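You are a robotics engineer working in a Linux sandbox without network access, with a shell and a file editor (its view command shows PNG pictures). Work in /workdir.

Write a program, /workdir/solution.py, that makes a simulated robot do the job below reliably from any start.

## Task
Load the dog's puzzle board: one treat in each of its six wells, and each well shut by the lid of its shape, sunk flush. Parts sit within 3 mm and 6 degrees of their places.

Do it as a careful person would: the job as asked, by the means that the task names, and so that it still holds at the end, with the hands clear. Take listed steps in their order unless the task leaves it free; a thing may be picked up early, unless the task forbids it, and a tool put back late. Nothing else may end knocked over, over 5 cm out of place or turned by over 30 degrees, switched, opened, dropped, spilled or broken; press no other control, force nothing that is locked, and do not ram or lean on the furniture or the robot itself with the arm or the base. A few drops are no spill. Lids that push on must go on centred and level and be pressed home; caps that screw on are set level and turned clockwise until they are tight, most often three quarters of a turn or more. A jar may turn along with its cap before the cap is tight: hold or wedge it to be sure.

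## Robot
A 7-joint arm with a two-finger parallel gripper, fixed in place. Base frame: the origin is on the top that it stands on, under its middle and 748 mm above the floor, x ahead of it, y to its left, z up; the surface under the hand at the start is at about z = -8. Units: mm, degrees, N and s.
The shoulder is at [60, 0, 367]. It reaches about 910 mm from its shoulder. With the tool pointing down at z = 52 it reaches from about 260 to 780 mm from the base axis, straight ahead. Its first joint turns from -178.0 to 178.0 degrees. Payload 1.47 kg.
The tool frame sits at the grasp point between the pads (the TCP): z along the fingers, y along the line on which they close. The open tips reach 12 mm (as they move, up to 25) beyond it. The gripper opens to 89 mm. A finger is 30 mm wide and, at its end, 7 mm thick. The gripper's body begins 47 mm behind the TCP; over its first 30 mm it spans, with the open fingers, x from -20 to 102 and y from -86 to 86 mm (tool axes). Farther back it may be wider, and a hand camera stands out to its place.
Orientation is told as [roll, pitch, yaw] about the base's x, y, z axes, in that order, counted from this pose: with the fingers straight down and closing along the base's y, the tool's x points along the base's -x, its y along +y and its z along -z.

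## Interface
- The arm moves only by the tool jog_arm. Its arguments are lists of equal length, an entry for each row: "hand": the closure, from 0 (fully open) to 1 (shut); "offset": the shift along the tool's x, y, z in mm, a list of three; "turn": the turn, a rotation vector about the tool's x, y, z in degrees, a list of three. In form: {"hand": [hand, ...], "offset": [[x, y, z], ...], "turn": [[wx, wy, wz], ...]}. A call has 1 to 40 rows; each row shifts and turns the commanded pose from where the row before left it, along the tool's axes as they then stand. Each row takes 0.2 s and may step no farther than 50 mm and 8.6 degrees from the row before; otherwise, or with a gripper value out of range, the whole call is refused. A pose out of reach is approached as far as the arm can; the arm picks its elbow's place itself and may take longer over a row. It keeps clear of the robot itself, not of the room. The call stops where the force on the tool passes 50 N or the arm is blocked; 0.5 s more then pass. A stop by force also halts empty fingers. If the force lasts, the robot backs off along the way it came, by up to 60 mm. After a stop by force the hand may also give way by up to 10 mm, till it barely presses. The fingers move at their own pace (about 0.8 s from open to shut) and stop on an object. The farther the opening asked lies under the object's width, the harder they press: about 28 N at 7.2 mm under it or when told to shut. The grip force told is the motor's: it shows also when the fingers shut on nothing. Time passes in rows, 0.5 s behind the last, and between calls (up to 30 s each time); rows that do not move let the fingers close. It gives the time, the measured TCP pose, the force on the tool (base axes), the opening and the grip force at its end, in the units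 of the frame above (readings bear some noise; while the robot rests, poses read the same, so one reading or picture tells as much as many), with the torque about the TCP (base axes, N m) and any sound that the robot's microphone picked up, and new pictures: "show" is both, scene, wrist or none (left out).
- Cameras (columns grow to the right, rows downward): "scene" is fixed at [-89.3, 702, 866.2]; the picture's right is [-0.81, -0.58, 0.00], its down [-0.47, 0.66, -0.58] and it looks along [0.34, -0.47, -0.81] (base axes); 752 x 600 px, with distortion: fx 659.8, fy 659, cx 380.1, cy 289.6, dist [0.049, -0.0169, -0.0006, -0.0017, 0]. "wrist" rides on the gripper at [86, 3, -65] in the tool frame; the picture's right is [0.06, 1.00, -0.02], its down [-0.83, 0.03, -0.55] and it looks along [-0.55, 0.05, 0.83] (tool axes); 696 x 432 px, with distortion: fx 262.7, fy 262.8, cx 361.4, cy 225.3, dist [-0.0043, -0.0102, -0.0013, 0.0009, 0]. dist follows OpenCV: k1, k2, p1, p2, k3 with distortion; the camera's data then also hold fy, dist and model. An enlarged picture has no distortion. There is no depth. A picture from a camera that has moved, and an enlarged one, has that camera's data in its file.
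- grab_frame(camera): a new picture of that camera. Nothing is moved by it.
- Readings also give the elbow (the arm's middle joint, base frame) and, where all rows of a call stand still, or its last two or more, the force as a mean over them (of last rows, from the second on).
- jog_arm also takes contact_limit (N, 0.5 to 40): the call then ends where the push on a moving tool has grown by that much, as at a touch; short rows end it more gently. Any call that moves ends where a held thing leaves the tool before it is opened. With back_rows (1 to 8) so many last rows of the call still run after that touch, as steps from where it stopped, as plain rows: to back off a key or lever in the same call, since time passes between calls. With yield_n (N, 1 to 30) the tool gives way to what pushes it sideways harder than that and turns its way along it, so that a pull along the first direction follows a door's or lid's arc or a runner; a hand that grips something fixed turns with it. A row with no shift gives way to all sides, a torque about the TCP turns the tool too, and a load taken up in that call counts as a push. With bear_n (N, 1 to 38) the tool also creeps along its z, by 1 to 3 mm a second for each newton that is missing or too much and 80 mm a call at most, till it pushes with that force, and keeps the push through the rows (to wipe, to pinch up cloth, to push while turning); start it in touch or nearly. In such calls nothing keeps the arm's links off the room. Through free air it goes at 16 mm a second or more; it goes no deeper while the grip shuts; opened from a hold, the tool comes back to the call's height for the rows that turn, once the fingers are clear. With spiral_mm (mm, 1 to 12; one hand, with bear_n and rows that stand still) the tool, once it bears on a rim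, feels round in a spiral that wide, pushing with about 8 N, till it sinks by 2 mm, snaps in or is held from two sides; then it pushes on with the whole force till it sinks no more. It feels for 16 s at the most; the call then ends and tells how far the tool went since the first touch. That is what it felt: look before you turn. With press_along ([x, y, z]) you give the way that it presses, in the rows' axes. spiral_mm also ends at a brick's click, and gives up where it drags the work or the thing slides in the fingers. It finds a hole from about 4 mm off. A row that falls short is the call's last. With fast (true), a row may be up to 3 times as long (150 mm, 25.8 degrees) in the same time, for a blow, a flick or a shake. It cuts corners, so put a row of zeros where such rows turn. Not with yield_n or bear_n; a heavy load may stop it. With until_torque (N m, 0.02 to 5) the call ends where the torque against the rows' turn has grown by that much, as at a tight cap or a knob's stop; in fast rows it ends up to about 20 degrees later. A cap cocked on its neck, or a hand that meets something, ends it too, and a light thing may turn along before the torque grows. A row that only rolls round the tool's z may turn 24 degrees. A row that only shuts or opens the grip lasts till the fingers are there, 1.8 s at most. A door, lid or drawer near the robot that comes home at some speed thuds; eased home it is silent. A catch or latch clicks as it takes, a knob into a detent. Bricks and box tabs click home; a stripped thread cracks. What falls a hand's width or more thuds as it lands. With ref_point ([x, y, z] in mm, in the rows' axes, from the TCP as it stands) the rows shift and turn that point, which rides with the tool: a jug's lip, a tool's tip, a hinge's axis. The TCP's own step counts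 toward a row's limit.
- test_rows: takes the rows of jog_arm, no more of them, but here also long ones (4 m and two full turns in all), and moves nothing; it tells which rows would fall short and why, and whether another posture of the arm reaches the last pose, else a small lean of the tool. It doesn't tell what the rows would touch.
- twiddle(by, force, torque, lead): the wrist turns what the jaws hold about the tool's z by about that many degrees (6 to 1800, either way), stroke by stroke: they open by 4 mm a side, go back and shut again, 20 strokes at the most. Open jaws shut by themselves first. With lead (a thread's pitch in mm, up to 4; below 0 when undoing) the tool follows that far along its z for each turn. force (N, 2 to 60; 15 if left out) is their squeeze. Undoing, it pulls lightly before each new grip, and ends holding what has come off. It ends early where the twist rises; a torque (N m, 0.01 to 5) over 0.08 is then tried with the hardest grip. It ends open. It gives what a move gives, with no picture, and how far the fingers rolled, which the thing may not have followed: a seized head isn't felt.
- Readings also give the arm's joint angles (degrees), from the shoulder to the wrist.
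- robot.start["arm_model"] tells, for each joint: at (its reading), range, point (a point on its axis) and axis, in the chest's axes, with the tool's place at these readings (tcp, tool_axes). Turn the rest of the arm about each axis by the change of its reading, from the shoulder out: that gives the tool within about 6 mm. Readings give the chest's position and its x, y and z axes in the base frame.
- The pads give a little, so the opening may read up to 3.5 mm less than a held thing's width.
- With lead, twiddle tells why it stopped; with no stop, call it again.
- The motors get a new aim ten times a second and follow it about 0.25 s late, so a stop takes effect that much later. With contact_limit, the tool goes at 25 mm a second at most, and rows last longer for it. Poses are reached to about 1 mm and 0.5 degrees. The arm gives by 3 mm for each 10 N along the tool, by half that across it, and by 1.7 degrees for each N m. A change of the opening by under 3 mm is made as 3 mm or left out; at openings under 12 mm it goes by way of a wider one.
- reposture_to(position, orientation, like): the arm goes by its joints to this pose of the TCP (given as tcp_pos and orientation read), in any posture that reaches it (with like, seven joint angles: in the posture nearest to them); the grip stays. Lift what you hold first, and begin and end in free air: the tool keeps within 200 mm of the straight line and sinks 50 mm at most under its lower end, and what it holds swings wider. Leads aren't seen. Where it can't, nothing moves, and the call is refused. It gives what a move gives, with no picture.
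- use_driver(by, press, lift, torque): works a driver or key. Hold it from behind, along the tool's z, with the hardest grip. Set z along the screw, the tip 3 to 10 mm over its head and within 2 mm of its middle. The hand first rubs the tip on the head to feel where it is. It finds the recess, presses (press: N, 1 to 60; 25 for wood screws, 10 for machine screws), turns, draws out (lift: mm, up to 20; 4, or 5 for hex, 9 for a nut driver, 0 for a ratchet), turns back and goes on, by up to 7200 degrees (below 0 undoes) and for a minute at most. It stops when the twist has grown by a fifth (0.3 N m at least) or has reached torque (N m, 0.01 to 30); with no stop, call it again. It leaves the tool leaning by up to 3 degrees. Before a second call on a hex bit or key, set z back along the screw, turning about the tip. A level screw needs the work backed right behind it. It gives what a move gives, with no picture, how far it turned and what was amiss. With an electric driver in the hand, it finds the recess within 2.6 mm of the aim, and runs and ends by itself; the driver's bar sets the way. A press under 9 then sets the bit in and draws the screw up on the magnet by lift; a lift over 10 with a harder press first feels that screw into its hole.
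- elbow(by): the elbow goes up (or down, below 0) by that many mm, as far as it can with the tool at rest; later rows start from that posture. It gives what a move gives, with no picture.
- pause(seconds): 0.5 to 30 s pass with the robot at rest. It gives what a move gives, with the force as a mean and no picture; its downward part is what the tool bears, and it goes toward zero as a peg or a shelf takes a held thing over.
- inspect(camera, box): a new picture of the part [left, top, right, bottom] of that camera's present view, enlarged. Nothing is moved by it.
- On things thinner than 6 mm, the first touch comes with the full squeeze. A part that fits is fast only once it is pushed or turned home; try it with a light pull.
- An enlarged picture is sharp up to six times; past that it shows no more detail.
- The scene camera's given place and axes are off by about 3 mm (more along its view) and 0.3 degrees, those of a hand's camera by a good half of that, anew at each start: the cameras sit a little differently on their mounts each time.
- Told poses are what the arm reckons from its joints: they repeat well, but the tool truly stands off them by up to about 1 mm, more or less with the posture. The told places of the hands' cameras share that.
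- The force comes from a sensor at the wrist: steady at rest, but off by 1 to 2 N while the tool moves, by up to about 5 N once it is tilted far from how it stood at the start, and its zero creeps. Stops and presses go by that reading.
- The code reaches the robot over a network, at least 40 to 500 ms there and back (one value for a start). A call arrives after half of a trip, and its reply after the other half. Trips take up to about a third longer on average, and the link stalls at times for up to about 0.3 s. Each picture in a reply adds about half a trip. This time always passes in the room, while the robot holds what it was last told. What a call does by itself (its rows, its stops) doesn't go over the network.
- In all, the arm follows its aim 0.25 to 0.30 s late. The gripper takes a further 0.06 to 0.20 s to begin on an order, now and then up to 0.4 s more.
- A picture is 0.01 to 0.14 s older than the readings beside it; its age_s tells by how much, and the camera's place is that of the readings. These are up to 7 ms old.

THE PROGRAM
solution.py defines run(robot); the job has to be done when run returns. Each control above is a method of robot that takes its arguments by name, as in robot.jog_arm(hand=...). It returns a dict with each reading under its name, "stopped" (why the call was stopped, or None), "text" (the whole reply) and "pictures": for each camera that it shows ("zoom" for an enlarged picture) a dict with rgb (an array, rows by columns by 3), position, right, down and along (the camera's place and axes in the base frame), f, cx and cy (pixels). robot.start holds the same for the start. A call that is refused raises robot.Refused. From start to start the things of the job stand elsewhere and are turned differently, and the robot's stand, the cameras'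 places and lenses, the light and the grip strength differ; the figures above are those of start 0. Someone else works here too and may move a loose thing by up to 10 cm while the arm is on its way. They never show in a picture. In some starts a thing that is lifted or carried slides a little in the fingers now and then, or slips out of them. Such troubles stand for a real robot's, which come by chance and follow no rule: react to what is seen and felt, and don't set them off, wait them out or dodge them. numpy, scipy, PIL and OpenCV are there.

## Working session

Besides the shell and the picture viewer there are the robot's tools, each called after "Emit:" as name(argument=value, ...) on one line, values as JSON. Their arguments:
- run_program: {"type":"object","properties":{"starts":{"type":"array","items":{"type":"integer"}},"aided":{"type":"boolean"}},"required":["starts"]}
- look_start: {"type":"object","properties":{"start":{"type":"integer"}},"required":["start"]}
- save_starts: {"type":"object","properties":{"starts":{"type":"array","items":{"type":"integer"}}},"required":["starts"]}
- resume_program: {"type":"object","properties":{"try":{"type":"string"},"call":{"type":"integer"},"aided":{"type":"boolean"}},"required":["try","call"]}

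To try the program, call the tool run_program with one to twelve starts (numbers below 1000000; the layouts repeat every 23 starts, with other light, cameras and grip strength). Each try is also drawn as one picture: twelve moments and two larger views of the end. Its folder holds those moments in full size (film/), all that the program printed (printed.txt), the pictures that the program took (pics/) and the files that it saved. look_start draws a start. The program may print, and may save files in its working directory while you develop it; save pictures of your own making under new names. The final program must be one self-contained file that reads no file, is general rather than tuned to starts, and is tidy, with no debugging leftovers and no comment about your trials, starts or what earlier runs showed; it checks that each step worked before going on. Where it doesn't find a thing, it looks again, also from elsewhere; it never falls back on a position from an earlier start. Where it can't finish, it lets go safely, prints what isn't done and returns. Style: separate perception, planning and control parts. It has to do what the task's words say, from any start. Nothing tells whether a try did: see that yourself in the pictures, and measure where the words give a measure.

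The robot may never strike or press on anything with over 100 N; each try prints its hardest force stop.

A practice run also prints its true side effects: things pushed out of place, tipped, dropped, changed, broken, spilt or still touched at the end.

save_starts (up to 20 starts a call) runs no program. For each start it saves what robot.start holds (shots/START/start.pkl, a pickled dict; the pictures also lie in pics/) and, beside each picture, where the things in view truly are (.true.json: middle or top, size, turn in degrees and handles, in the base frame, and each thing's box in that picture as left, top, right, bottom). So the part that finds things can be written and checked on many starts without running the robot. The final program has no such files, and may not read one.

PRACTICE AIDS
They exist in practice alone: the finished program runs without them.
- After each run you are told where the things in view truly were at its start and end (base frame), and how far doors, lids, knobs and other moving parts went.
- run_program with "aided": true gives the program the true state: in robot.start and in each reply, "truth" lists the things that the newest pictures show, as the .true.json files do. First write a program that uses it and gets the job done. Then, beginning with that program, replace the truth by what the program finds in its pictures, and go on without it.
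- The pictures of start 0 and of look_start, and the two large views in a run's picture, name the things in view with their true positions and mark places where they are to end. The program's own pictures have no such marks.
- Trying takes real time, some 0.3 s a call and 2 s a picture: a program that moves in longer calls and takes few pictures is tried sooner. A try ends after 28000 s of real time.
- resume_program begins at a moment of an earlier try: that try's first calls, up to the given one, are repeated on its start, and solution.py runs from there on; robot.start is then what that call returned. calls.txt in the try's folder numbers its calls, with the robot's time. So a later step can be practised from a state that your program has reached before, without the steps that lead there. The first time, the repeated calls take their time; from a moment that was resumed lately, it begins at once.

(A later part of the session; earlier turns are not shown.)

```bash
cd /workdir && sed -n 421,900p src/b_perception.py
```

```text
    looks = np.dstack([view.colour, 0.15 * cv2.GaussianBlur(view.light, (0, 0), 0.8)])
    inner, outer = (view.project(points[view.sees(points)]) for points in (inner, outer))
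    if len(inner) < 5 or len(outer) < 10:
        raise Setback("the thing is out of sight")
    own = np.median(sample(looks, inner), axis=0)
    others = np.unique(np.round(sample(looks, outer) / 0.08), axis=0) * 0.08
    others = others[length(others - own) > 0.3 * length(own[:2])]
    to_own = length(looks - own)
    mask = view.clear & (to_own < 0.7 * length(own[:2]))
    for other in others:
        mask[mask] = to_own[mask] < length(looks[mask] - other)
    mask = cv2.morphologyEx(np.uint8(mask), cv2.MORPH_OPEN, np.ones((3, 3)))
    contours = cv2.findContours(mask, cv2.RETR_EXTERNAL, cv2.CHAIN_APPROX_NONE)[0]
    hits = [sum(cv2.pointPolygonTest(contour, tuple(pixel), False) > 0 for pixel in inner)
            if len(contour) > 40 else 0 for contour in contours]
    if max(hits, default=0) < 0.3 * len(inner):
        raise Setback("nothing stands out where the thing should be")
    rough = contours[int(np.argmax(hits))][:, 0].astype(float)
    tangents = ndimage.gaussian_filter1d(rough, 3.0, axis=0, order=1, mode="wrap")
    normals = tangents[:, ::-1] * (1, -1) / (length(tangents)[:, None] + 1e-9)
    lines = rough[:, None] + np.arange(-4.0, 4.1, 0.25)[:, None] * normals[:, None]
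    slopes = length(slope(np.diff(sample(view.rgb, lines)), 3.0))
    outline = lines[np.arange(len(lines)), slopes.argmax(axis=1)]
    outline = outline[(sample(view.clear, lines) > 0.99).all(axis=1)]
    if len(outline) < 20:
        raise Setback("too little of the thing shows")
    return outline[::max(1, len(outline) // 150)], own[:2]


def trace_at(view, is_lid, middle):
    """Trace the lid or treat whose bulk lies about this point."""
    radii = ((5.0, 10.0, 15.0), (54.0, 60.0)) if is_lid else ((2.0, 4.0), (21.0, 25.0))
    facing = Pose(middle, np.eye(3) if is_lid else view.camera.rot)
    return trace(view, *(facing.apply(np.vstack([polygon(r) for r in rings])) for rings in radii))


def hull_sides(corners):
    """The start, run and outward normal of each side of the convex hull of these pixels."""
    hull = corners[cv2.convexHull(np.float32(corners), returnPoints=False)[:, 0]]
    sides = np.roll(hull, -1, axis=0) - hull
    return hull, sides, sides[:, ::-1] * (1, -1) / (length(sides)[:, None] + 1e-9)


def beyond_solid(view, solid, pose, pixels):
    """How many mm the pixels lie outside a solid's silhouette; below zero inside it."""
    hulls = [hull_sides(view.project(pose.apply(part))) for part in solid]
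    gaps = [(pixels @ normals.T - (starts * normals).sum(axis=1)).max(axis=1)
            for starts, _, normals in hulls]
    return np.min(gaps, axis=0) * view.pixel_size(pose.pos)


def silhouette(view, solid, pose):
    """Pixels along the part of a solid's silhouette that is in sight, and the normals there."""
    spacing = 0.8 / view.pixel_size(pose.pos)
    marks = []
    for part in solid:
        starts, sides, normals = hull_sides(view.project(pose.apply(part)))
        ends = np.r_[0.0, np.cumsum(length(sides))]
        places = np.interp(np.arange(0.0, ends[-1] - 0.1, spacing), ends, np.arange(len(ends)))
        index = np.int32(places)
        marks.append(np.c_[starts[index] + sides[index] * (places % 1)[:, None], normals[index]])
    pixels, normals = np.hsplit(np.vstack(marks), 2)
    shown = ((beyond_solid(view, solid, pose, pixels) > -0.1)
             & (sample(view.clear, pixels + 4 * normals) > 0.99)
             & (sample(view.clear, pixels - 4 * normals) > 0.99))
    return pixels[shown], normals[shown]


def snap(view, thing, reach):
    """The colour edges within reach (mm) of a thing's silhouette, and how many were sought."""
    pixels, normals = silhouette(view, thing.solid, thing.pose)
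    if len(pixels) < 12:
        raise Setback("the thing is out of sight")
    span = reach / view.pixel_size(thing.pose.pos) + 3.0
    lines = pixels[:, None] + np.arange(-span, span, 0.5)[:, None] * normals[:, None]
    slopes = length(slope(np.diff(sample(view.rgb, lines)), 2.0))
    unlike = length(sample(view.colour, lines) - thing.colour)
    unlike[sample(view.clear, lines) < 0.99] = np.nan
    leaving = np.nan_to_num(unlike[:, 12:] - unlike[:, :-12])
    scores = slopes[:, 6:-6] * np.clip(leaving - 0.08, 0.0, 0.5)
    edges = lines[np.arange(len(lines)), scores.argmax(axis=1) + 6]
    return edges[scores.max(axis=1) > 0], len(pixels)


def fit_solid(solid, sightings, guess, leeway):
    """The pose at which a solid has the outlines seen, and its misfit in mm."""
    def misses(change):
        pose = guess.nudged(change)
        return np.concatenate([beyond_solid(view, solid, pose, outline)
                               for view, outline in sightings])

    change = robust_fit(misses, np.zeros(6), leeway, "soft_l1", 1.0)
    change = robust_fit(misses, change, leeway, "cauchy", 0.3)
    return guess.nudged(change), np.minimum(np.abs(misses(change)), 3.0).mean()


def follow(thing, view, leeway, sightings=(), reaches=(9.0, 3.0, 1.2)):
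    """The thing as a view shows it near its known pose, and the share of its outline that fits."""
    guess = thing.pose
    for reach in reaches:
        outline, sought = snap(view, thing, reach)
        if len(outline) < 10:
            return thing, 0.0
        pose, _ = fit_solid(thing.solid, [*sightings, (view, outline)], guess, leeway)
        thing = replace(thing, pose=pose)
    return thing, np.sum(np.abs(beyond_solid(view, thing.solid, pose, outline)) < 0.7) / sought


def recognise(view, spot, board, shapes):
    """The lid (of one of these shapes) or the treat at a spot, from one view from above."""
    outline, colour = trace_at(view, spot.is_lid, spot.pos)
    ground = board.ground(spot.pos)
    middle = view.on_plane(outline, ground + 9.0).mean(axis=0)
    guesses = [Thing(shape, board.scale, Pose([*middle[:2], ground], spin(heading)), colour)
               for shape in (shapes if spot.is_lid else [None])
               for heading in range(0, shape.period if shape else 90, 30)]
    lying_flat, lying_askew = (50, 50, 1, 0.3, 0.3, 200), (50, 50, 30, 40, 40, 200)
    for leeway, needed in ((lying_flat, 0.75), (lying_askew, 0.65 if spot.is_lid else 0.55)):
        fits = [fit_solid(guess.solid, [(view, outline)], guess.pose, leeway) for guess in guesses]
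        best = np.argmin([misfit for _, misfit in fits])
        thing, agreement = follow(replace(guesses[best], pose=fits[best][0]), view, leeway,
                                  reaches=(3.0, 1.2))
        note("recognise", thing, agreement=agreement, misfit=fits[best][1], next=min([f[1] for f, t in zip(fits, guesses) if t.shape != thing.shape], default=0))  # DEV
        if agreement > needed:
            break
    else:
        raise Setback("the spot is no part of the puzzle")
    outline, _ = snap(view, thing, 1.2)
    # One view tells little of the height, but nothing lies under the ground.
    thing.pose = thing.pose.raised(max(0.0, ground - thing.pose.pos[2]))
    thing.sunk = any(well.shape == thing.shape and is_closed(view, board, well)
                     for well in board.wells if apart(board.seat(well).pos, spot.pos) < 20)
    return thing, (view, outline[::3])


def pin_down(thing, sighting, view):
    """The thing's pose from an earlier sighting together with a view from another side."""
    tilt = (5.0 if thing.shape else 0.3) + thing.pose.tilt
    thing, agreement = follow(thing, view, (20, 20, 20, tilt, tilt, 50), [sighting])
    note("pin", thing, agreement=agreement)  # DEV
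    if agreement < 0.5:
        raise Setback("the thing no longer lies as it was seen")
    return thing if thing.pose.tilt > 3.5 else replace(thing, pose=thing.pose.levelled())


# ---- Held things ---------------------------------------------------------------------

EDGE_STEP = 0.1
SLIDE = np.array([4.0, 0.7, 4.0, 4.0, 6.0, 6.0])  # the usual size of a slide, in tool axes


def slid(held, change):
    """A held thing shifted by change[:3] and turned by change[3:] about where it is gripped."""
    pivot = Pose(UP * (KNOB_GRIP_HEIGHT if held.shape else 0.75 * TREAT_HEIGHT) * held.scale)
    return replace(held, pose=(held.pose @ pivot).nudged(change) @ pivot.inverse())


def edge_strengths(view, thing, pixels, normals, offsets):
    """How much like the thing's edge (0 to 1) it looks at offsets (mm) out from the pixels."""
    across = normals[:, None] / view.pixel_size(thing.pose.pos)
    lines = pixels[:, None] + offsets[:, None] * across
    rgb = np.mean([sample(view.rgb, lines + shift * across[..., ::-1] * (1, -1))
                   for shift in np.linspace(-0.8, 0.8, 7)], axis=0)
    slopes = length(slope(np.log(rgb + 12), 2.5)) / EDGE_STEP
    leaving = slope(length(colour_of(rgb) - thing.colour), 5.0) / EDGE_STEP
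    peaks = ((slopes == ndimage.maximum_filter1d(slopes, 11))
             & (ndimage.minimum_filter1d(sample(view.clear, lines), 15) > 0.99))
    return peaks * np.interp(slopes, (0.08, 0.24), (0, 1)) * np.interp(leaving, (0, 0.12), (0.5, 1))


def gather_edges(view, held, offsets):
    """Points on a held thing's outline, then on its plate's top edge within that outline.

    Gives the edge strengths across each point and how far a slide in each axis moves it.
    """
    for part in (held, replace(held, sunk=True)):
        pixels, normals = silhouette(view, part.solid, part.pose)
        if part.sunk:
            inner = beyond_solid(view, held.solid, held.pose, pixels) < -1.0
            pixels, normals = pixels[inner], normals[inner]
        if len(pixels) >= 12:
            gaps = np.array([beyond_solid(view, part.solid, slid(part, change).pose, pixels)
                             for change in 0.1 * np.eye(7, 6)])
            yield edge_strengths(view, held, pixels, normals, offsets), (gaps[6] - gaps[:6]).T / 0.1
        elif not part.sunk:
            raise Setback("the held thing is out of sight")


def likeliest_slide(view, held, slide, reach):
    """A better slide than the one given, and the share of the outline that then fits.

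    Many scattered trials each settle on the edges nearest to them; the best supported wins.
    """
    offsets = np.arange(-reach, reach, EDGE_STEP)
    edges = list(gather_edges(view, slid(held, slide), offsets))
    strengths, rates = map(np.concatenate, zip(*edges))
    _, nearest = ndimage.distance_transform_edt(strengths < 0.15, (1e4, 1), False, True)
    rows, stiffness = np.arange(len(rates)), SLIDE ** -2.0
    trials = np.random.default_rng(0).normal(0, np.linspace(0, SLIDE * reach / 8, 600))
    for tolerance in (2.0, 2.0, 1.5, 1.0, 1.0, 0.7, 0.5, 0.5, 0.5):
        expected = trials @ rates.T
        found = nearest[rows, np.searchsorted(offsets[:-1], expected)]
        support = strengths[rows, found] / (1 + ((offsets[found] - expected) / tolerance) ** 2) ** 2
        pull = (support * offsets[found]) @ rates - stiffness * slide
        trials = np.linalg.solve((support[:, None] * rates.T) @ rates + np.diag(stiffness),
                                 pull[..., None])[..., 0]
    best = np.argmax(support.mean(axis=1) - 0.003 * (slide + trials) ** 2 @ stiffness)
    return slide + trials[best], np.mean(support[best, :len(edges[0][0])] > 0.1)


def find_in_hand(view, tool, held):
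    """A held thing as it sits now; it may have slid, or swung between the pads."""
    slide = np.zeros(6)
    for reach in (14.0, 8.0, 2.0):
        slide, agreement = likeliest_slide(view.in_axes_of(tool), held, slide, reach)
    note("held", replace(held, pose=tool @ slid(held, slide).pose), agreement=agreement, change=slide)  # DEV
    if agreement < (0.8 if held.shape else 0.4) or (held.shape and length(slide[3:5]) > 18):
        raise Setback("the held thing is hard to make out")
    return slid(held, slide)
```

```bash
cd /workdir && cat src/c_planning.py
```

```text
# ======================================================================================
# Planning
# ======================================================================================

OVERVIEW = 330.0     # the camera's height over the board when it sees all of it
CLOSE_VIEW = 215.0   # the camera's distance from a thing that it examines
CLEAR_HEIGHT = 125.0  # a TCP height at which the hand and its load are over everything
APPROACH = 48.0      # from where the hand goes straight in to a grasp
HOVER = 40.0         # a held thing's height over the board while the well is measured
TREAT_GRIP = 8.5     # how far down a treat the finger tips reach
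TIP_CLEARANCE = 2.5  # between the finger tips and a lid's plate
INWARD_LEANS = (0, -10, -20)  # near the robot they keep the arm from folding up tight


@dataclass
class Block:
    """An upright box, rounded by radius, that the hand stays margin away from."""
    pose: Pose
    half: tuple
    radius: float
    heights: tuple
    margin: float

    def distance(self, points):
        local = (points - self.pose.pos) @ self.pose.rot
        level = length(np.maximum(np.abs(local[:, :2]) - self.half, 0.0)) - self.radius
        upright = np.maximum(self.heights[0] - points[:, 2], points[:, 2] - self.heights[1])
        return length(np.maximum(np.c_[level, upright], 0.0)).min() - self.margin


def post(place, radius, heights, margin):
    return Block(Pose([*place[:2], 0.0]), (0.0, 0.0), radius, heights, margin)


POLE = post(STAND_POLE, 32.0, (100.0, 2000.0), 10.0)
STAND = (
    Block(Pose(np.mean(STAND_PLATE, axis=1)), np.ptp(STAND_PLATE[:2], axis=1) / 2, 0.0,
          STAND_PLATE[2], 5.0),
    post((0.0, 0.0), 115.0, (0.0, 70.0), 8.0),
    post(SHOULDER, 85.0, (100.0, 450.0), 10.0),
    POLE,
)


def twist(tool):
    """How far the hand is turned from having its camera on the side away from the robot."""
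    return wrapped(tool.heading - bearing(tool.pos - SHOULDER))


def arm_joints(tool):
    """The shoulder, the raised elbow, the wrist and the hand's hub at this pose."""
    axis = tool.rot[:, 2]
    hub = tool.pos - TOOL_LENGTH * axis
    inward = SHOULDER - hub - axis * ((SHOULDER - hub) @ axis)
    wrist = hub + WRIST_OFFSET * inward / length(inward)
    span = length(wrist - SHOULDER)
    way = (wrist - SHOULDER) / span
    lift = UP - way * way[2]
    along = (span ** 2 + UPPER_ARM ** 2 - FOREARM ** 2) / (2 * span)
    across = np.sqrt(max(0.0, UPPER_ARM ** 2 - along ** 2))
    return SHOULDER, SHOULDER + along * way + across * lift / length(lift), wrist, hub


def wrist_bend(tool):
    """How much more steeply the hand points than the forearm; near zero the wrist may flip."""
    _, elbow, wrist, _ = arm_joints(tool)
    outward = spin(bearing(wrist - SHOULDER))[:, 0]
    forearm, hand = (np.arctan2(way @ outward, -way[2]) for way in (wrist - elbow, tool.rot[:, 2]))
    return np.degrees(forearm - hand)


def arm_span(tool):
    """How far the wrist is from the shoulder."""
    return length(arm_joints(tool)[2] - SHOULDER)


def within_reach(tool, slack=0.0):
    """Whether the arm takes this pose and stays off the stand's pole."""
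    joints = arm_joints(tool)
    if not (160 - slack < arm_span(tool) < 640 + slack
            and apart(joints[2], SHOULDER) > 120 and abs(twist(tool)) < 151 + slack):
        return False
    links = np.vstack([np.linspace(a, b, 10) for a, b in itertools.pairwise(joints)])
    return POLE.distance(links) > 65 - 2 * slack


def hand_points(gap):
    def ticks(span):
        return np.linspace(*span, int(np.ptp(span) / 11) + 2)
    return np.vstack([box(*map(ticks, ranges)) for ranges in hand_boxes(gap)])


class Space:
    """What the hand, at a given opening and with what it holds, has to keep clear of."""

    def __init__(self, board, spots, mishaps, gap, load=()):
        self.mishaps = mishaps
        self.points = np.vstack([hand_points(gap), *load])
        self.floor = 40.0 if board is None else board.foot
        self.supports = []
        self.blocks = list(STAND)
        for spot in spots:
            z = spot.pos[2]
            if spot.is_lid:
                self.blocks += [post(spot.pos, 34.0, (z - 12, z - 3), 1.0),
                                post(spot.pos, 13.0, (z - 12, z + 24), 2.0)]
            else:
                self.blocks.append(post(spot.pos, 9.0, (z - 12, z + 9), 0.5))
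        if board is not None:
            self.supports.append(Block(board.pose, np.multiply(BOARD_HALF, board.scale), 0.0,
                                       (board.foot, board.top), 0.5))
            self.blocks += [post(board.mouth(well).pos, 12.0, (board.top, board.top + 28), 2.0)
                            for well in board.wells if well.shut]

    def room(self, tool):
        """The distances to the nearest obstacle, and to the table or the board."""
        points = tool.apply(self.points)
        return (min(block.distance(points) for block in self.blocks),
                min([points[:, 2].min() - self.floor]
                    + [block.distance(points) for block in self.supports]))

    def allows(self, tool):
        """Whether a pose that has shifted a little from its plan is still safe."""
        return within_reach(tool, slack=5.0) and min(self.room(tool)) > -1.0

    def cost(self, *tools):
        """How awkward these poses are; infinite if one is out of reach or meets something."""
        if not all(within_reach(tool) for tool in tools):
            return np.inf
        free, above = np.min([self.room(tool) for tool in tools], axis=0)
        if min(free, above) <= 0:
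            return np.inf
        cramp = max(0.0, 210.0 - arm_span(tools[0]))
        failures = sum(length(pose.pos - tools[0].pos) < 55
                       and abs(wrapped(pose.heading - tools[0].heading)) < 35
                       for pose in self.mishaps)
        return (twist(tools[0]) / 90) ** 2 + (cramp / 15) ** 2 + 20 / (free + 1) + 3 * failures


def cheapest(options, what):
    """The choice of the least cost among (cost, choice) pairs."""
    cost, choice = min(options, key=lambda option: option[0], default=(np.inf, None))
    if not np.isfinite(cost):
        raise Setback(f"the hand finds no way to {what}")
    return choice


def sweep(start, goal, height, bulge):
    """Poses from start round the robot to goal: no lower than height, bulge farther out."""
    def polar(tool):
        lean = turn_of(tool_rot(tool.heading).T @ tool.rot)
        return np.r_[bearing(tool.pos - SHOULDER), apart(tool.pos, SHOULDER), tool.pos[2],
                     twist(tool), lean]

    first, last = polar(start), polar(goal)
    change = last - first
    travel = np.hypot(np.radians(change[0]) * (max(first[1], last[1]) + bulge), length(change[1:3]))
    turn = np.hypot(change[0] + change[3], length(change[4:]))
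    poses = []
    for share in np.linspace(0, 1, int(max((travel + bulge) / 36, turn / 7.5)) + 2):
        angle, radius, z, twisted, *lean = first + share * change
        radius += bulge * np.sin(np.pi * share)
        pos = SHOULDER * (1, 1, 0) + spin(angle) @ (radius, 0.0, max(z, height))
        poses.append(Pose(pos, tool_rot(angle + twisted) @ turned(lean)))
    return poses + [goal]


def plan_route(space, start, goal):
    """The lowest and straightest sweep that keeps clear of everything."""
    needed = min(10.0, *space.room(start), *space.room(goal)) - 0.5
    heights, bulges = (0, 90, 110, 130, 160, 220, 320), (0, 50, -50, 120, -120)
    for strict, height, bulge in itertools.product((True, False), heights, bulges):
        poses = sweep(start, goal, height, bulge)
        if all((within_reach(tool, slack=5.0) or not strict)
               and min(space.room(tool)) > needed for tool in poses[1:]):
            if not strict: note("loose route", start=start.pos, goal=goal.pos, height=height)  # DEV
            return poses
    raise Setback("the hand finds no clear route")


def plan_look(space, mount, tool, target, distance):
    """A pose near tool from which the camera looks steeply down on the target."""
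    outward = bearing(target - SHOULDER)
    options = []
    for angle, (lean, slant) in itertools.product(
            range(-135, 136, 15), ((24, 0), (35, 0), (45, -15), (55, -28), (12, 7), (0, 18))):
        heading = outward + angle
        rot = tool_rot(heading, lean)
        eye = target + spin(heading) @ turned([0, slant, 0]) @ (UP * distance)
        pose = Pose(eye - rot @ mount.pos, rot)
        effort = (abs(slant) / 6 + abs(twist(pose) - twist(tool)) / 120 + lean / 100
                  + max(0.0, 25.0 - wrist_bend(pose)) / 4)
        options.append((space.cost(pose) + effort, pose))
    return cheapest(options, "look there")


def survey_pose(angle):
    """High over the table at this bearing, with the camera looking straight down."""
    angle = np.clip(angle, -130.0, 100.0)
    return Pose(SHOULDER * (1, 1, 0) + spin(angle) @ (470.0, 0.0, 430.0), tool_rot(angle, 28.0))


def plan_survey(table_map, middle):
    """Survey poses to either side of a bearing, as far round as the table is seen to reach."""
    yield survey_pose(middle)
    for side in (-1, 1):
        reached = 0
        while reached < 80:
            farther = [reached + step for step in (40, 30, 20)
                       if table_map.is_table(survey_pose(middle + side * (reached + step)).pos)]
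            if not farther:
                break
            reached = farther[0]
            yield survey_pose(middle + side * reached)


def plan_calibration(space, board, tool):
    """Views of the board from several sides and heights, in the order of the least turning."""
    outward = bearing(board.pose.pos - SHOULDER)
    middle = board.pose.pos + spin(outward) @ (30.0, 0.0, 0.0)
    poses = [Pose(middle + UP * height, tool_rot(outward + angle)) @ Pose([ahead, 0.0, 0.0])
             for angle, height, ahead in ((-110, 130, -20), (0, 220, 30), (0, 105, -35),
                                          (110, 130, -20))]
    poses = [pose for pose in poses if np.isfinite(space.cost(pose))]
    return poses[::-1] if twist(tool) > 0 else poses


def plan_touch(space, board, tool):
    """The pose at which the shut fingers meet the wood between the wells."""
    places = box((-47.5, 47.5), (-80.0, 0.0, 80.0), (0.0,)) * board.scale
    poses = [Pose(place, tool_rot(heading)).raised(tip_reach(0.0))
             for place in board.pose.apply(places) for heading in range(0, 360, 30)]
    return cheapest([(space.cost(pose.raised(3.0), pose.raised(25.0))
                      + abs(twist(pose) - twist(tool)) / 90 + abs(arm_span(pose) - 400) / 50, pose)
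                     for pose in poses], "touch the board")


def backed_off(tool):
    return tool @ Pose([0.0, 0.0, -APPROACH])


def grip_on(thing, angle, lean=0.0):
    """The tool's pose in a thing's own axes when it holds the knob or the treat's top."""
    rot = tool_rot(angle, lean)
    if thing.shape is None:
        height, depth = TREAT_HEIGHT * thing.scale, TREAT_GRIP
    else:
        height = KNOB_GRIP_HEIGHT * thing.scale
        headroom = height - LID_THICKNESS * thing.scale - TIP_CLEARANCE
        depth = ((headroom - FINGER_HALF_WIDTH * abs(np.sin(np.radians(lean))))
                 / np.cos(np.radians(lean)))
    return Pose(UP * height - rot[:, 2] * (tip_reach(thing.width) - depth), rot)


def pick_cost(space, tool):
    return space.cost(tool, backed_off(tool), tool.raised(APPROACH)) + (180.0 - tool.tilt) / 10


def hover_options(space, tool):
    """(cost, pose) beside a placing pose, from where the camera sees the well past the load."""
    poses = [tool.raised(HOVER + LID_THICKNESS) @ Pose([x, y, 0.0])
             for x, y in ((-40, 0), (-25, 45), (-25, -45), (0, 65), (0, -65))]
    for rank, pose in enumerate(poses):
        cost = space.cost(pose, tool.raised(LID_THICKNESS + 6.0))
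        if np.isfinite(cost):
            return cost + 0.5 * rank, pose
    return np.inf, None


def plan_treat_grip(space, treat):
    grips = [grip_on(treat, angle, lean) for angle in (0, 90, 180, 270) for lean in (0, -6, -12)]
    return cheapest([(pick_cost(space, treat.pose @ grip), grip) for grip in grips],
                    "take the treat")


def plan_release(board, well, rot, treat):
    """The pose at which a held treat hangs in the middle of the well's mouth."""
    tool = Pose(board.mouth(well).pos - rot @ treat.pose.apply(UP * TREAT_HEIGHT / 2), rot)
    return tool.raised(board.top + 1.0 - tip_height(tool, treat.width))


def plan_treat_drop(space, laden, board, well, tool, treat):
    """The pose from which the well is measured before the held treat goes in."""
    options = []
    for heading, lean in itertools.product(range(0, 360, 15), INWARD_LEANS):
        drop = plan_release(board, well, tool_rot(heading, lean), treat).raised(2.0)
        cost, hover = hover_options(laden, drop)
        effort = abs(twist(drop) - twist(tool)) / 45 + abs(lean) / 10
        options.append((space.cost(drop) + cost + effort, hover))
    return cheapest(options, "bring the treat to its well")


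def plan_lid_move(space, laden_with, board, well, lid):
    """The grip on a lid, its turn in the well and the pose from which the well is measured."""
    options = []
    for angle, lean in itertools.product(range(0, 360, 15), INWARD_LEANS):
        grip = grip_on(lid, angle, lean)
        to_pick = pick_cost(space, lid.pose @ grip)
        for turn in range(0, 360, lid.shape.period) if np.isfinite(to_pick) else ():
            fit = Pose(rot=spin(turn))
            options.append((to_pick + space.cost(board.seat(well) @ fit @ grip), grip, fit))
    for cost, grip, fit in sorted(options, key=lambda option: option[0]):
        if np.isfinite(cost):
            _, hover = hover_options(laden_with(grip), board.seat(well) @ fit @ grip)
            if hover is not None:
                return grip, fit, hover
    return None


def plan_any_grip(space, lid):
    """For a lid that can't go straight to its well: a grip, leaning as far as it has to."""
    grips = [grip_on(lid, angle, lean)
             for lean in (-20, -10, 0, 10, 20, 28, 35, 40, 45, 50) for angle in range(0, 360, 10)]
    return cheapest([(pick_cost(space, lid.pose @ grip), grip) for grip in grips], "take the lid")


def plan_rest(laden, board, tool, held, places):
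    """A pose on the table for the held thing, in easy reach and well away from the board."""
    def remoteness(place):
        return (apart(place, tool.pos) + 8 * max(0.0, abs(apart(place, SHOULDER) - 480.0) - 120.0)
                + 500 * board.covers(place, margin=150.0))

    for place, untwist in itertools.product(sorted(places, key=remoteness), (0.0, 0.5, 1.0)):
        swing = bearing(place - SHOULDER) - bearing(tool.pos - SHOULDER) - untwist * twist(tool)
        pose = Pose([*place[:2], board.foot], spin((tool @ held.pose).heading + swing))
        if np.isfinite(pick_cost(laden, pose.raised(3.0) @ held.pose.inverse())):
            return pose
    raise Setback("there is no free place on the table")
```

```bash
cd /workdir && cat src/d_control.py
```

```text
# ======================================================================================
# Control
# ======================================================================================

class Arm:
    """Moves the hand along poses and keeps the newest readings."""

    READING_ZERO = np.diag([-1.0, 1.0, -1.0])

    def __init__(self, robot):
        self.robot = robot
        self.gap = FULL_GAP
        self.aim = None
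        self.read(robot.start)
        self.goal = self.aim  # where the hand was last sent; the aim is how far that got

    def read(self, reply):
        angles = Rotation.from_euler("xyz", reply["orientation"], degrees=True)
        self.pose = Pose(reply["tcp_pos"], angles.as_matrix() @ self.READING_ZERO)
        self.opening = reply["opening"]
        self.joints = reply["joint angles"]
        self.elbow = np.array(reply["elbow"])
        if self.aim is None or not self.is_at(self.aim, 2.0, 0.8):
            self.aim = self.pose

    def is_at(self, goal, distance, angle):
        return (length(self.pose.pos - goal.pos) < distance
                and length(turn_of(self.pose.rot.T @ goal.rot)) < angle)

    def jog(self, poses, stride=45.0, **options):
        """Go through the poses, stride mm to a row; tells whether something stopped the hand."""
        self.goal, rows = poses[-1], []
        for goal in poses:
            start = rows[-1] if rows else self.aim
            shift, turn = goal.pos - start.pos, turn_of(goal.rot @ start.rot.T)
            count = int(max(length(shift) / stride, length(turn) / 8.4)) + 1
            rows += [start.nudged(np.r_[shift, turn] * (i + 1) / count) for i in range(count)]
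        for first in range(0, len(rows), 40):
            batch = rows[first:first + 40]
            steps = [a.inverse() @ b for a, b in itertools.pairwise([self.aim] + batch)]
            reply = self.robot.jog_arm(
                hand=[float(1 - self.gap / FULL_GAP)] * len(steps),
                offset=[step.pos.tolist() for step in steps],
                turn=[turn_of(step.rot).tolist() for step in steps], **options)
            self.aim = None if reply["stopped"] else batch[-1]
            self.read(reply)
            if reply["stopped"]:
                return True
        return False

    def move(self, *poses):
        """Go through free air, and make sure of having arrived."""
        if self.jog(poses) or not self.is_at(poses[-1], 6.0, 3.0):
            raise Setback("the arm did not get where it was sent")

    def feel(self, goal, force, stride=0.8):
        """Go slowly toward goal; tells whether the hand touched something on the way."""
        return self.jog([goal], stride, contact_limit=force)

    def steered_to(self, goal):
        """The aim that makes up for how far the hand stands off its present aim."""
        return self.aim.nudged(np.r_[goal.pos - self.pose.pos, turn_of(goal.rot @ self.pose.rot.T)])

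    def line_up(self, goal):
        """Go the last few mm down to a pose, correcting the aim till the hand is right over it."""
        for height in (2.0, 1.0, 0.0):
            self.jog([self.steered_to(goal.raised(height))])
            note("line up", err=self.pose.pos - goal.pos, turn=turn_of(self.pose.rot @ goal.rot.T))  # DEV
            if apart(self.pose.pos, goal.pos) < 0.4:
                break

    def rise(self, height):
        self.jog([self.aim.raised(height)])

    def set_gap(self, gap):
        self.gap = gap
        self.jog([self.aim])

    def raise_elbow(self):
        """Swing the elbow back up if it has sagged to one side."""
        sag = arm_joints(self.pose)[1] - self.elbow
        if length(sag) > 100:
            self.read(self.robot.elbow(by=float(max(sag[2], 0.0) + 10.0)))
            note("elbow", before=sag, after=arm_joints(self.pose)[1] - self.elbow, joints=self.joints)  # DEV

    def is_contorted(self):
        return max(abs(self.joints[2]), abs(self.joints[4])) > 70 or abs(twist(self.pose)) >= 155

    def straighten(self):
        """Bring the elbow back over the line from shoulder to hand; only high in free air."""
        goal = Pose(self.pose.pos, spin(-twist(self.pose)) @ self.pose.rot)
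        angles = Rotation.from_matrix(goal.rot @ self.READING_ZERO).as_euler("xyz", degrees=True)
        try:
            reply = self.robot.reposture_to(
                position=goal.pos.tolist(), orientation=angles.tolist(),
                like=[float(bearing(goal.pos - SHOULDER)), -15, 0, 130, 0, 45, 0])
        except self.robot.Refused:
            self.jog([goal])
        else:
            self.aim = goal
            self.read(reply)


class Eye:
    """Takes wide and enlarged views with the hand's camera."""

    def __init__(self, robot, arm):
        self.robot, self.arm = robot, arm
        self.lens = robot.start["pictures"]["wrist"]
        self.mount = arm.pose.inverse() @ camera_pose(self.lens)
        self.mount_error = np.zeros(6)

    def view_of(self, picture):
        return View(picture, self.arm.pose, self.arm.opening, self.mount_error)

    def wide(self):
        return self.view_of(self.robot.grab_frame(camera="wrist")["pictures"]["wrist"])

    def close(self, points):
        """An enlarged view that takes in these points as far as the camera sees them."""
        local = (self.arm.pose @ self.mount).inverse().apply(points)
        pixels = (self.lens["f"] * local[:, :2] / np.maximum(local[:, 2:], 3.0)
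                  + (self.lens["cx"], self.lens["cy"]))
        pixels = np.clip(pixels, 0, self.lens["rgb"].shape[1::-1])
        if np.ptp(pixels, axis=0).min() < 16:
            raise Setback("the place is out of the camera's view")
        frame = [int(value) for value in (*pixels.min(axis=0), *pixels.max(axis=0))]
        return self.view_of(self.robot.inspect(camera="wrist", box=frame)["pictures"]["zoom"])
```

```bash
cd /workdir && cat src/e_job.py
```

```text
# ======================================================================================
# The job
# ======================================================================================

class Job:
    MOST_SETBACKS = 24
    MOST_STEPS = 70

    def __init__(self, robot):
        self.robot = robot
        self.arm = Arm(robot)
        self.eye = Eye(robot, self.arm)
        self.map = TableMap()
        self.board = None
        self.calibrated = False
        self.review_due = False
        self.held = None     # the thing in the fingers, with its pose in tool axes
        self.letdowns = []   # places where a spot could not be taken
        self.sources = []    # places from which treats were taken
        self.mishaps = []    # poses that the hand was sent to when a step failed

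    # ---- Getting about and looking ---------------------------------------------------

    def space(self, gap=None, held=None):
        held = held or self.held
        load = [held.pose.apply(part) for part in held.solid] if held else []
        gap = self.arm.opening if gap is None else gap
        return Space(self.board, self.map.spots, self.mishaps, gap, load)

    def move(self, *poses):
        try:
            self.arm.move(*poses)
        finally:
            if self.held is not None:
                self.check_hold()

    def travel(self, goal, gap=None):
        """Go to a pose by a clear route; empty fingers take the given opening on the way."""
        route = plan_route(self.space(), self.arm.aim, goal)
        if gap is not None:
            self.arm.gap = gap
        self.move(*route)
        self.arm.raise_elbow()

    def untangle(self):
        """Take the hand high up and straighten the arm, if its joints have drifted far."""
        if self.arm.is_contorted():
            if self.board is not None:
                high = survey_pose(bearing(self.arm.pose.pos - SHOULDER))
                self.arm.jog(plan_route(self.space(), self.arm.aim, high))
            self.arm.straighten()

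    def look_at(self, target, distance):
        self.untangle()
        self.travel(plan_look(self.space(FULL_GAP), self.eye.mount, self.arm.pose, target,
                              distance), FULL_GAP)

    def survey(self, enough):
        """Look over the table from high up, farther and farther round, till enough is found."""
        self.untangle()
        middle = bearing((self.board.pose if self.board else self.arm.pose).pos - SHOULDER)
        best = 1.0
        for pose in plan_survey(self.map, middle):
            self.travel(pose, FULL_GAP)
            view = self.eye.wide()
            if not self.calibrated:
                score, board = spot_board(view, BOARD_HEIGHT - 5.0, (0.93, 1.0, 1.07))
                note("survey", board, score=score)  # DEV
                if score > best:
                    best, self.board = score, board
            self.map.update(view, self.board)
            note("map", self.map)  # DEV
            if enough():
                return

    def find_board(self):
        """Measure the board from straight above; look for it if it is not where it was."""
        known = self.calibrated
        for attempt in range(4):
            self.look_at(self.board.pose.pos, OVERVIEW + 40.0 * attempt)
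            wide = self.eye.wide()
            scales = [self.board.scale] if known else np.arange(0.9, 1.11, 0.04)
            score, board = spot_board(wide, self.board.top, scales)
            note("spot_board", board, score=score)  # DEV
            if score < 0.9:
                continue
            if abs(wrapped(board.pose.heading - self.board.pose.heading)) > 90:
                board.pose = board.pose @ Pose(rot=spin(180.0))
            if apart(board.pose.pos, self.board.pose.pos) > 40:
                self.board = replace(self.board, pose=board.pose)
                continue
            view = self.eye.close(board.corners(grown=20.0))
            leeway = (30, 30, 0.01, 30, 0.1 if known else 20)
            board, _, _ = fit_board(board, [view], leeway, ((0, 12.0), (0, 4.0)))
            board.wells = self.board.wells if known else name_wells(view, board)
            board, _, agreement = fit_board(board, [view], leeway, ((2, 2.0), (0, 1.2)))
            note("find_board", board, agreement=agreement, wells=[(w.shape.name[:3], round(w.place.heading)) for w in board.wells] if not known else "")  # DEV
            if agreement > 0.6:
                self.board = replace(board, scale=self.board.scale) if known else board
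                self.map.update(wide, self.board)
                note("map", self.map)  # DEV
                return view
        raise Setback("the board is not to be made out")

    def calibrate(self):
        """Find the board, feel its height, and fit its size and the camera's mount."""
        self.survey(lambda: self.board and len(self.map.of_kind(is_lid=True)) >= 6
                    and len(self.map.of_kind(is_lid=False)) >= 3)
        if self.board is None:
            raise Setback("the board is not to be seen")
        self.find_board()
        touch = plan_touch(self.space(0.0), self.board, self.arm.pose)
        self.travel(touch.raised(25.0), 0.0)
        if not self.arm.feel(touch.raised(-18.0), 3.0):
            raise Setback("the fingers did not meet the board")
        # The board was seen from straight above, so its size follows its height.
        rise = self.arm.pose.pos[2] - touch.pos[2]
        self.board = replace(self.board, pose=self.board.pose.raised(rise),
                             scale=self.board.scale * (1 - rise / OVERVIEW))
        self.arm.rise(40.0)
        views = []
        for pose in plan_calibration(self.space(FULL_GAP), self.board, self.arm.pose):
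            self.travel(pose, FULL_GAP)
            views.append(self.eye.close(self.board.corners()))
        board, mount_error, agreement = fit_board(
            self.board, views, (10, 10, 0.01, 5, 3), ((8, 3.0), (2, 2.0), (0, 1.2)),
            self.eye.mount_error)
        note("calibrate", board, agreement=agreement, mount=mount_error, rise=rise, n=len(views))  # DEV
        if agreement < 0.55:
            raise Setback("the views of the board disagree")
        self.board, self.eye.mount_error, self.calibrated = board, mount_error, True

    def review(self):
        """See from above which wells are open, and which of those hold a treat."""
        view = self.find_board()
        for well in self.board.wells:
            if well.shut and pocket_shows(view, self.board, well):
                well.shut, self.map.on_board = False, True
            filled = holds_treat(view, self.board, well)
            well.filled = well.filled if filled is None else filled
        self.review_due = False

    def sight_well(self, well):
        """From near a well: the board as it lies now, and the view that shows it."""
        view = self.eye.close(self.board.mouth(well).apply(polygon(75.0)))
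        board, _, agreement = fit_board(self.board, [view], (5, 5, 0.5, 0.5, 0.001),
                                        ((5, 1.5), (0, 1.0)))
        note("sight_well", agreement=agreement, change=board.mouth(well).pos - self.board.mouth(well).pos)  # DEV
        if agreement < 0.45:
            raise Setback("the board no longer lies as it was seen")
        return board, view

    # ---- Taking and holding things ---------------------------------------------------

    def choose_spot(self, is_lid, most_failures):
        """The next spot to take: treats with the most room first, lids from near to far."""
        def rank(spot):
            failures = sum(apart(spot.pos, place) < 15 for place in self.letdowns)
            if is_lid or self.board.covers(spot.pos):
                return failures, -99, apart(spot.pos, self.board.pose.pos)
            gaps = [apart(spot.pos, other.pos) for other in spots if other is not spot]
            company = sum(gap < 180 for gap in gaps + [apart(spot.pos, p) for p in self.sources])
            return failures, -company, -min(gaps, default=0.0)

        spots = self.map.of_kind(is_lid)
        spot = min(spots, key=rank, default=None)
        return spot if spot and rank(spot)[0] <= most_failures else None

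    def examine(self, is_lid):
        """Go over the next lid or treat and tell what it is and how it lies."""
        for _ in range(8):
            if self.choose_spot(is_lid, 1) is None:
                self.survey(lambda: self.choose_spot(is_lid, 1) is not None)
            wanted = self.choose_spot(is_lid, self.MOST_SETBACKS)
            if wanted is None:
                break
            self.letdowns.append(wanted.pos)
            self.look_at(wanted.pos, CLOSE_VIEW)
            fresh = self.map.update(self.eye.wide(), self.board)
            note("map", self.map)  # DEV
            near = [spot for spot in fresh
                    if spot.is_lid == is_lid and apart(spot.pos, wanted.pos) < 30]
            if near:
                spot = min(near, key=lambda spot: apart(spot.pos, wanted.pos))
                view = self.eye.close(spot.pos + polygon(62.0 if is_lid else 36.0))
                shapes = [well.shape for well in self.board.wells if not well.shut]
                return (spot, *recognise(view, spot, self.board, shapes))
        raise Loss(f"no {'lid' if is_lid else 'treat'} is to be seen")

    def space_for(self, spot, thing):
        others = [other for other in self.map.spots if other is not spot]
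        return Space(self.board, others, self.mishaps, thing.open_gap)

    def view_of(self, thing):
        return self.eye.close(thing.pose.apply(polygon(62.0 if thing.shape else 36.0, z=9.0)))

    def pick(self, spot, thing, sighting, grip):
        """Look once more from just above the thing, then take it and lift it."""
        self.travel(backed_off(thing.pose @ grip), thing.open_gap)
        thing = pin_down(thing, sighting, self.view_of(thing))
        grasp = thing.pose @ grip
        too_low = self.board.ground(thing.pose.pos) + 1.0 - tip_height(grasp, thing.width)
        grasp = grasp.raised(max(0.0, too_low))
        self.arm.move(grasp @ Pose([0.0, 0.0, -30.0 if thing.shape else -17.0]))
        if self.arm.feel(self.arm.steered_to(grasp), 4.0, stride=1.2):
            if length(self.arm.pose.pos - grasp.pos) > 4.0:
                raise Setback("the fingers met something on their way down")
            note("early touch", err=self.arm.pose.pos - grasp.pos)  # DEV
            self.arm.rise(1.0)
        self.arm.set_gap(thing.width - 10.0)
        in_hand = self.arm.pose.inverse() @ thing.pose
        in_hand.pos[1] = 0.0
        self.held = replace(thing, pose=in_hand, sunk=False)
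        self.check_hold()
        self.arm.rise(APPROACH)
        self.check_hold()
        self.map.spots.remove(spot)
        self.letdowns.pop()

    def check_hold(self):
        excess = self.arm.opening - self.held.width
        if abs(excess) > 1.2: note("hold", excess=excess)  # DEV
        if excess < -6.0:
            self.held = None
            raise Loss("the fingers are empty")

    def measure_hold(self):
        """See how the held thing sits in the fingers now."""
        self.check_hold()
        view = self.view_of(replace(self.held, pose=self.arm.pose @ self.held.pose))
        self.held = find_in_hand(view, self.arm.pose, self.held)

    def let_go(self, spare):
        self.arm.set_gap(self.arm.opening + spare)
        self.held = None

    def put_aside(self):
        """Empty the hand onto a free and handy place on the table."""
        self.check_hold()
        pose = plan_rest(self.space(), self.board, self.arm.pose, self.held,
                         self.map.free_places(65.0))
        tool = pose @ self.held.pose.inverse()
        self.travel(tool.raised(APPROACH))
        if not self.arm.feel(tool.raised(10.0), 3.0, stride=1.5):
            self.arm.feel(tool.raised(-8.0), 3.0)
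        self.map.spots.append(Spot(self.held.shape is not None, pose.pos + UP * 12.0))
        self.let_go(14.0)
        self.arm.move(backed_off(self.arm.aim))

    # ---- Treats ----------------------------------------------------------------------

    def fill_next(self):
        """Put a treat into the empty well that lies farthest from it."""
        spot, treat, sighting = self.examine(is_lid=False)
        empty = [well for well in self.board.wells if not well.filled]
        well = max(empty, key=lambda well: apart(self.board.mouth(well).pos, spot.pos))
        space = self.space_for(spot, treat)
        self.pick(spot, treat, sighting, plan_treat_grip(space, treat))
        self.sources.append(spot.pos)
        hover = plan_treat_drop(space, self.space(), self.board, well, self.arm.pose, self.held)
        self.travel(hover)
        self.measure_hold()
        board, view = self.sight_well(well)
        if holds_treat(view, board, well):
            well.filled = True
            raise Setback("the well holds a treat already")
        drop = plan_release(board, well, hover.rot, self.held)
        self.move(drop.raised(20.0))
        if self.arm.feel(self.arm.steered_to(drop), 3.0, stride=1.2):
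            self.arm.rise(1.0)
        note("drop", err=self.arm.pose.pos - drop.pos, lean=180 - drop.tilt)  # DEV
        self.let_go(6.0)
        well.filled, self.review_due = True, len(empty) == 1
        self.arm.move(self.arm.aim.raised(25.0), hover)
        board, view = self.sight_well(well)
        if not holds_treat(view, board, well):
            raise Loss("the treat is not seen in its pocket")

    # ---- Lids ------------------------------------------------------------------------

    def shut_next(self):
        """Put the next lid into its well, or fetch it nearer if it lies awkwardly."""
        spot, lid, sighting = self.examine(is_lid=True)
        well = next(well for well in self.board.wells if well.shape == lid.shape)
        space = self.space_for(spot, lid)
        move = plan_lid_move(
            space, lambda grip: self.space(KNOB_WIDTH, replace(lid, pose=grip.inverse())),
            self.board, well, lid)
        if move is None:
            self.pick(spot, lid, sighting, plan_any_grip(space, lid))
            self.put_aside()
            return
        grip, fit, hover = move
        self.pick(spot, lid, sighting, grip)
        board = self.seat_lid(space, well, fit, hover)
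        self.let_go(6.0)
        self.press_flush()
        self.arm.rise(APPROACH)
        if not is_closed(self.view_of(replace(lid, pose=board.seat(well))), board, well):
            raise Loss("the lid is not seen to sit in its well")
        well.shut = True
        self.review_due = all(well.shut for well in self.board.wells)

    def seat_lid(self, space, well, fit, hover):
        """Get the held lid into its well; if it meets the rim, measure anew, then feel about."""
        for shift in (np.zeros(3), np.zeros(3), *polygon(1.3, sides=5)):
            self.travel(hover)
            self.measure_hold()
            board, view = self.sight_well(well)
            if holds_treat(view, board, well) is False:
                raise Setback("the well's treat is gone")
            seated = board.seat(well) @ Pose(shift) @ fit @ self.held.pose.inverse()
            if not space.allows(seated.raised(3.0)):
                raise Setback("the lid has slid too far in the fingers")
            if self.insert(seated):
                return board
            self.arm.rise(HOVER)
        raise Setback("the lid does not go into its well")

    def insert(self, seated):
        """Lower the held lid from just over its well; tells whether it went all the way in."""
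        def height():
            return self.arm.pose.pos[2] - seated.pos[2]

        depth = LID_THICKNESS * self.board.scale
        self.move(seated.raised(depth + 30.0), seated.raised(depth + 18.0))
        if self.arm.feel(seated.raised(depth + 6.0), 5.0, stride=1.5):
            return False
        self.arm.line_up(seated.raised(depth + 3.0))
        self.check_hold()
        for force, overshoot in ((8.0, -0.5), (10.0, -0.5), (20.0, 6.0), (35.0, 11.0)):
            if force > 10.0 and height() > depth - 2.5:
                break
            self.arm.feel(self.arm.aim.raised(-height() - overshoot), force)
            note("lowered", err=self.arm.pose.pos - seated.pos, force=force, lean=180 - seated.tilt)  # DEV
            if height() < 1.5:
                return True
        return False

    def press_flush(self):
        """Press on the lid with the finger tips, and feel that it is level with the board."""
        def proud():
            return tip_height(self.arm.pose, self.arm.opening) - self.board.top

        for force in (8.0, 25.0):
            self.arm.feel(self.arm.aim.raised(-proud() - 0.4 * force), force)
            note("flush", proud=proud())  # DEV
            if proud() < 1.8:
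                return
        raise Loss("the lid stands proud of the board")

    # ---- The whole -------------------------------------------------------------------

    def next_step(self):
        if self.held is not None:
            return self.put_aside
        if not self.calibrated:
            return self.calibrate
        if self.review_due:
            return self.review
        if not all(well.filled for well in self.board.wells):
            return self.fill_next
        if not all(well.shut for well in self.board.wells):
            return self.shut_next
        return None

    def get_clear(self):
        self.arm.rise(max(0.0, CLEAR_HEIGHT - self.arm.pose.pos[2]))

    def give_up(self):
        """Lower what is held till it rests, let go, and tell what is not done."""
        if self.held is not None:
            self.arm.feel(self.arm.aim.raised(-self.arm.pose.pos[2]), 3.0)
            self.let_go(10.0)
            self.get_clear()
        if not self.calibrated:
            print("Not done: the board was not found; no treat and no lid is in place.")
            return
        for well in self.board.wells:
            if not well.shut:
                lacks = "its lid" if well.filled else "its treat and its lid"
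                print(f"Not done: the {well.shape.name} well lacks {lacks}.")
        print("Not done: the last look over the board.")

    def work(self):
        for _ in range(self.MOST_STEPS):
            step = self.next_step()
            if step is None:
                print("Done: each of the six wells holds a treat and is shut by its lid.")
                return
            if len(self.mishaps) > self.MOST_SETBACKS + (self.held is not None):
                break
            try:
                step()
            except (Setback, self.robot.Refused, ValueError, cv2.error) as setback:
                print(f"Setback: {setback}.")
                if not isinstance(setback, Setback): note("EXC", tb=_tb.format_exc())  # DEV
                self.mishaps.append(self.arm.goal)
                self.map.on_board |= isinstance(setback, Loss)
                self.review_due = True
                self.get_clear()
        self.give_up()


def run(robot):
    Job(robot).work()
```

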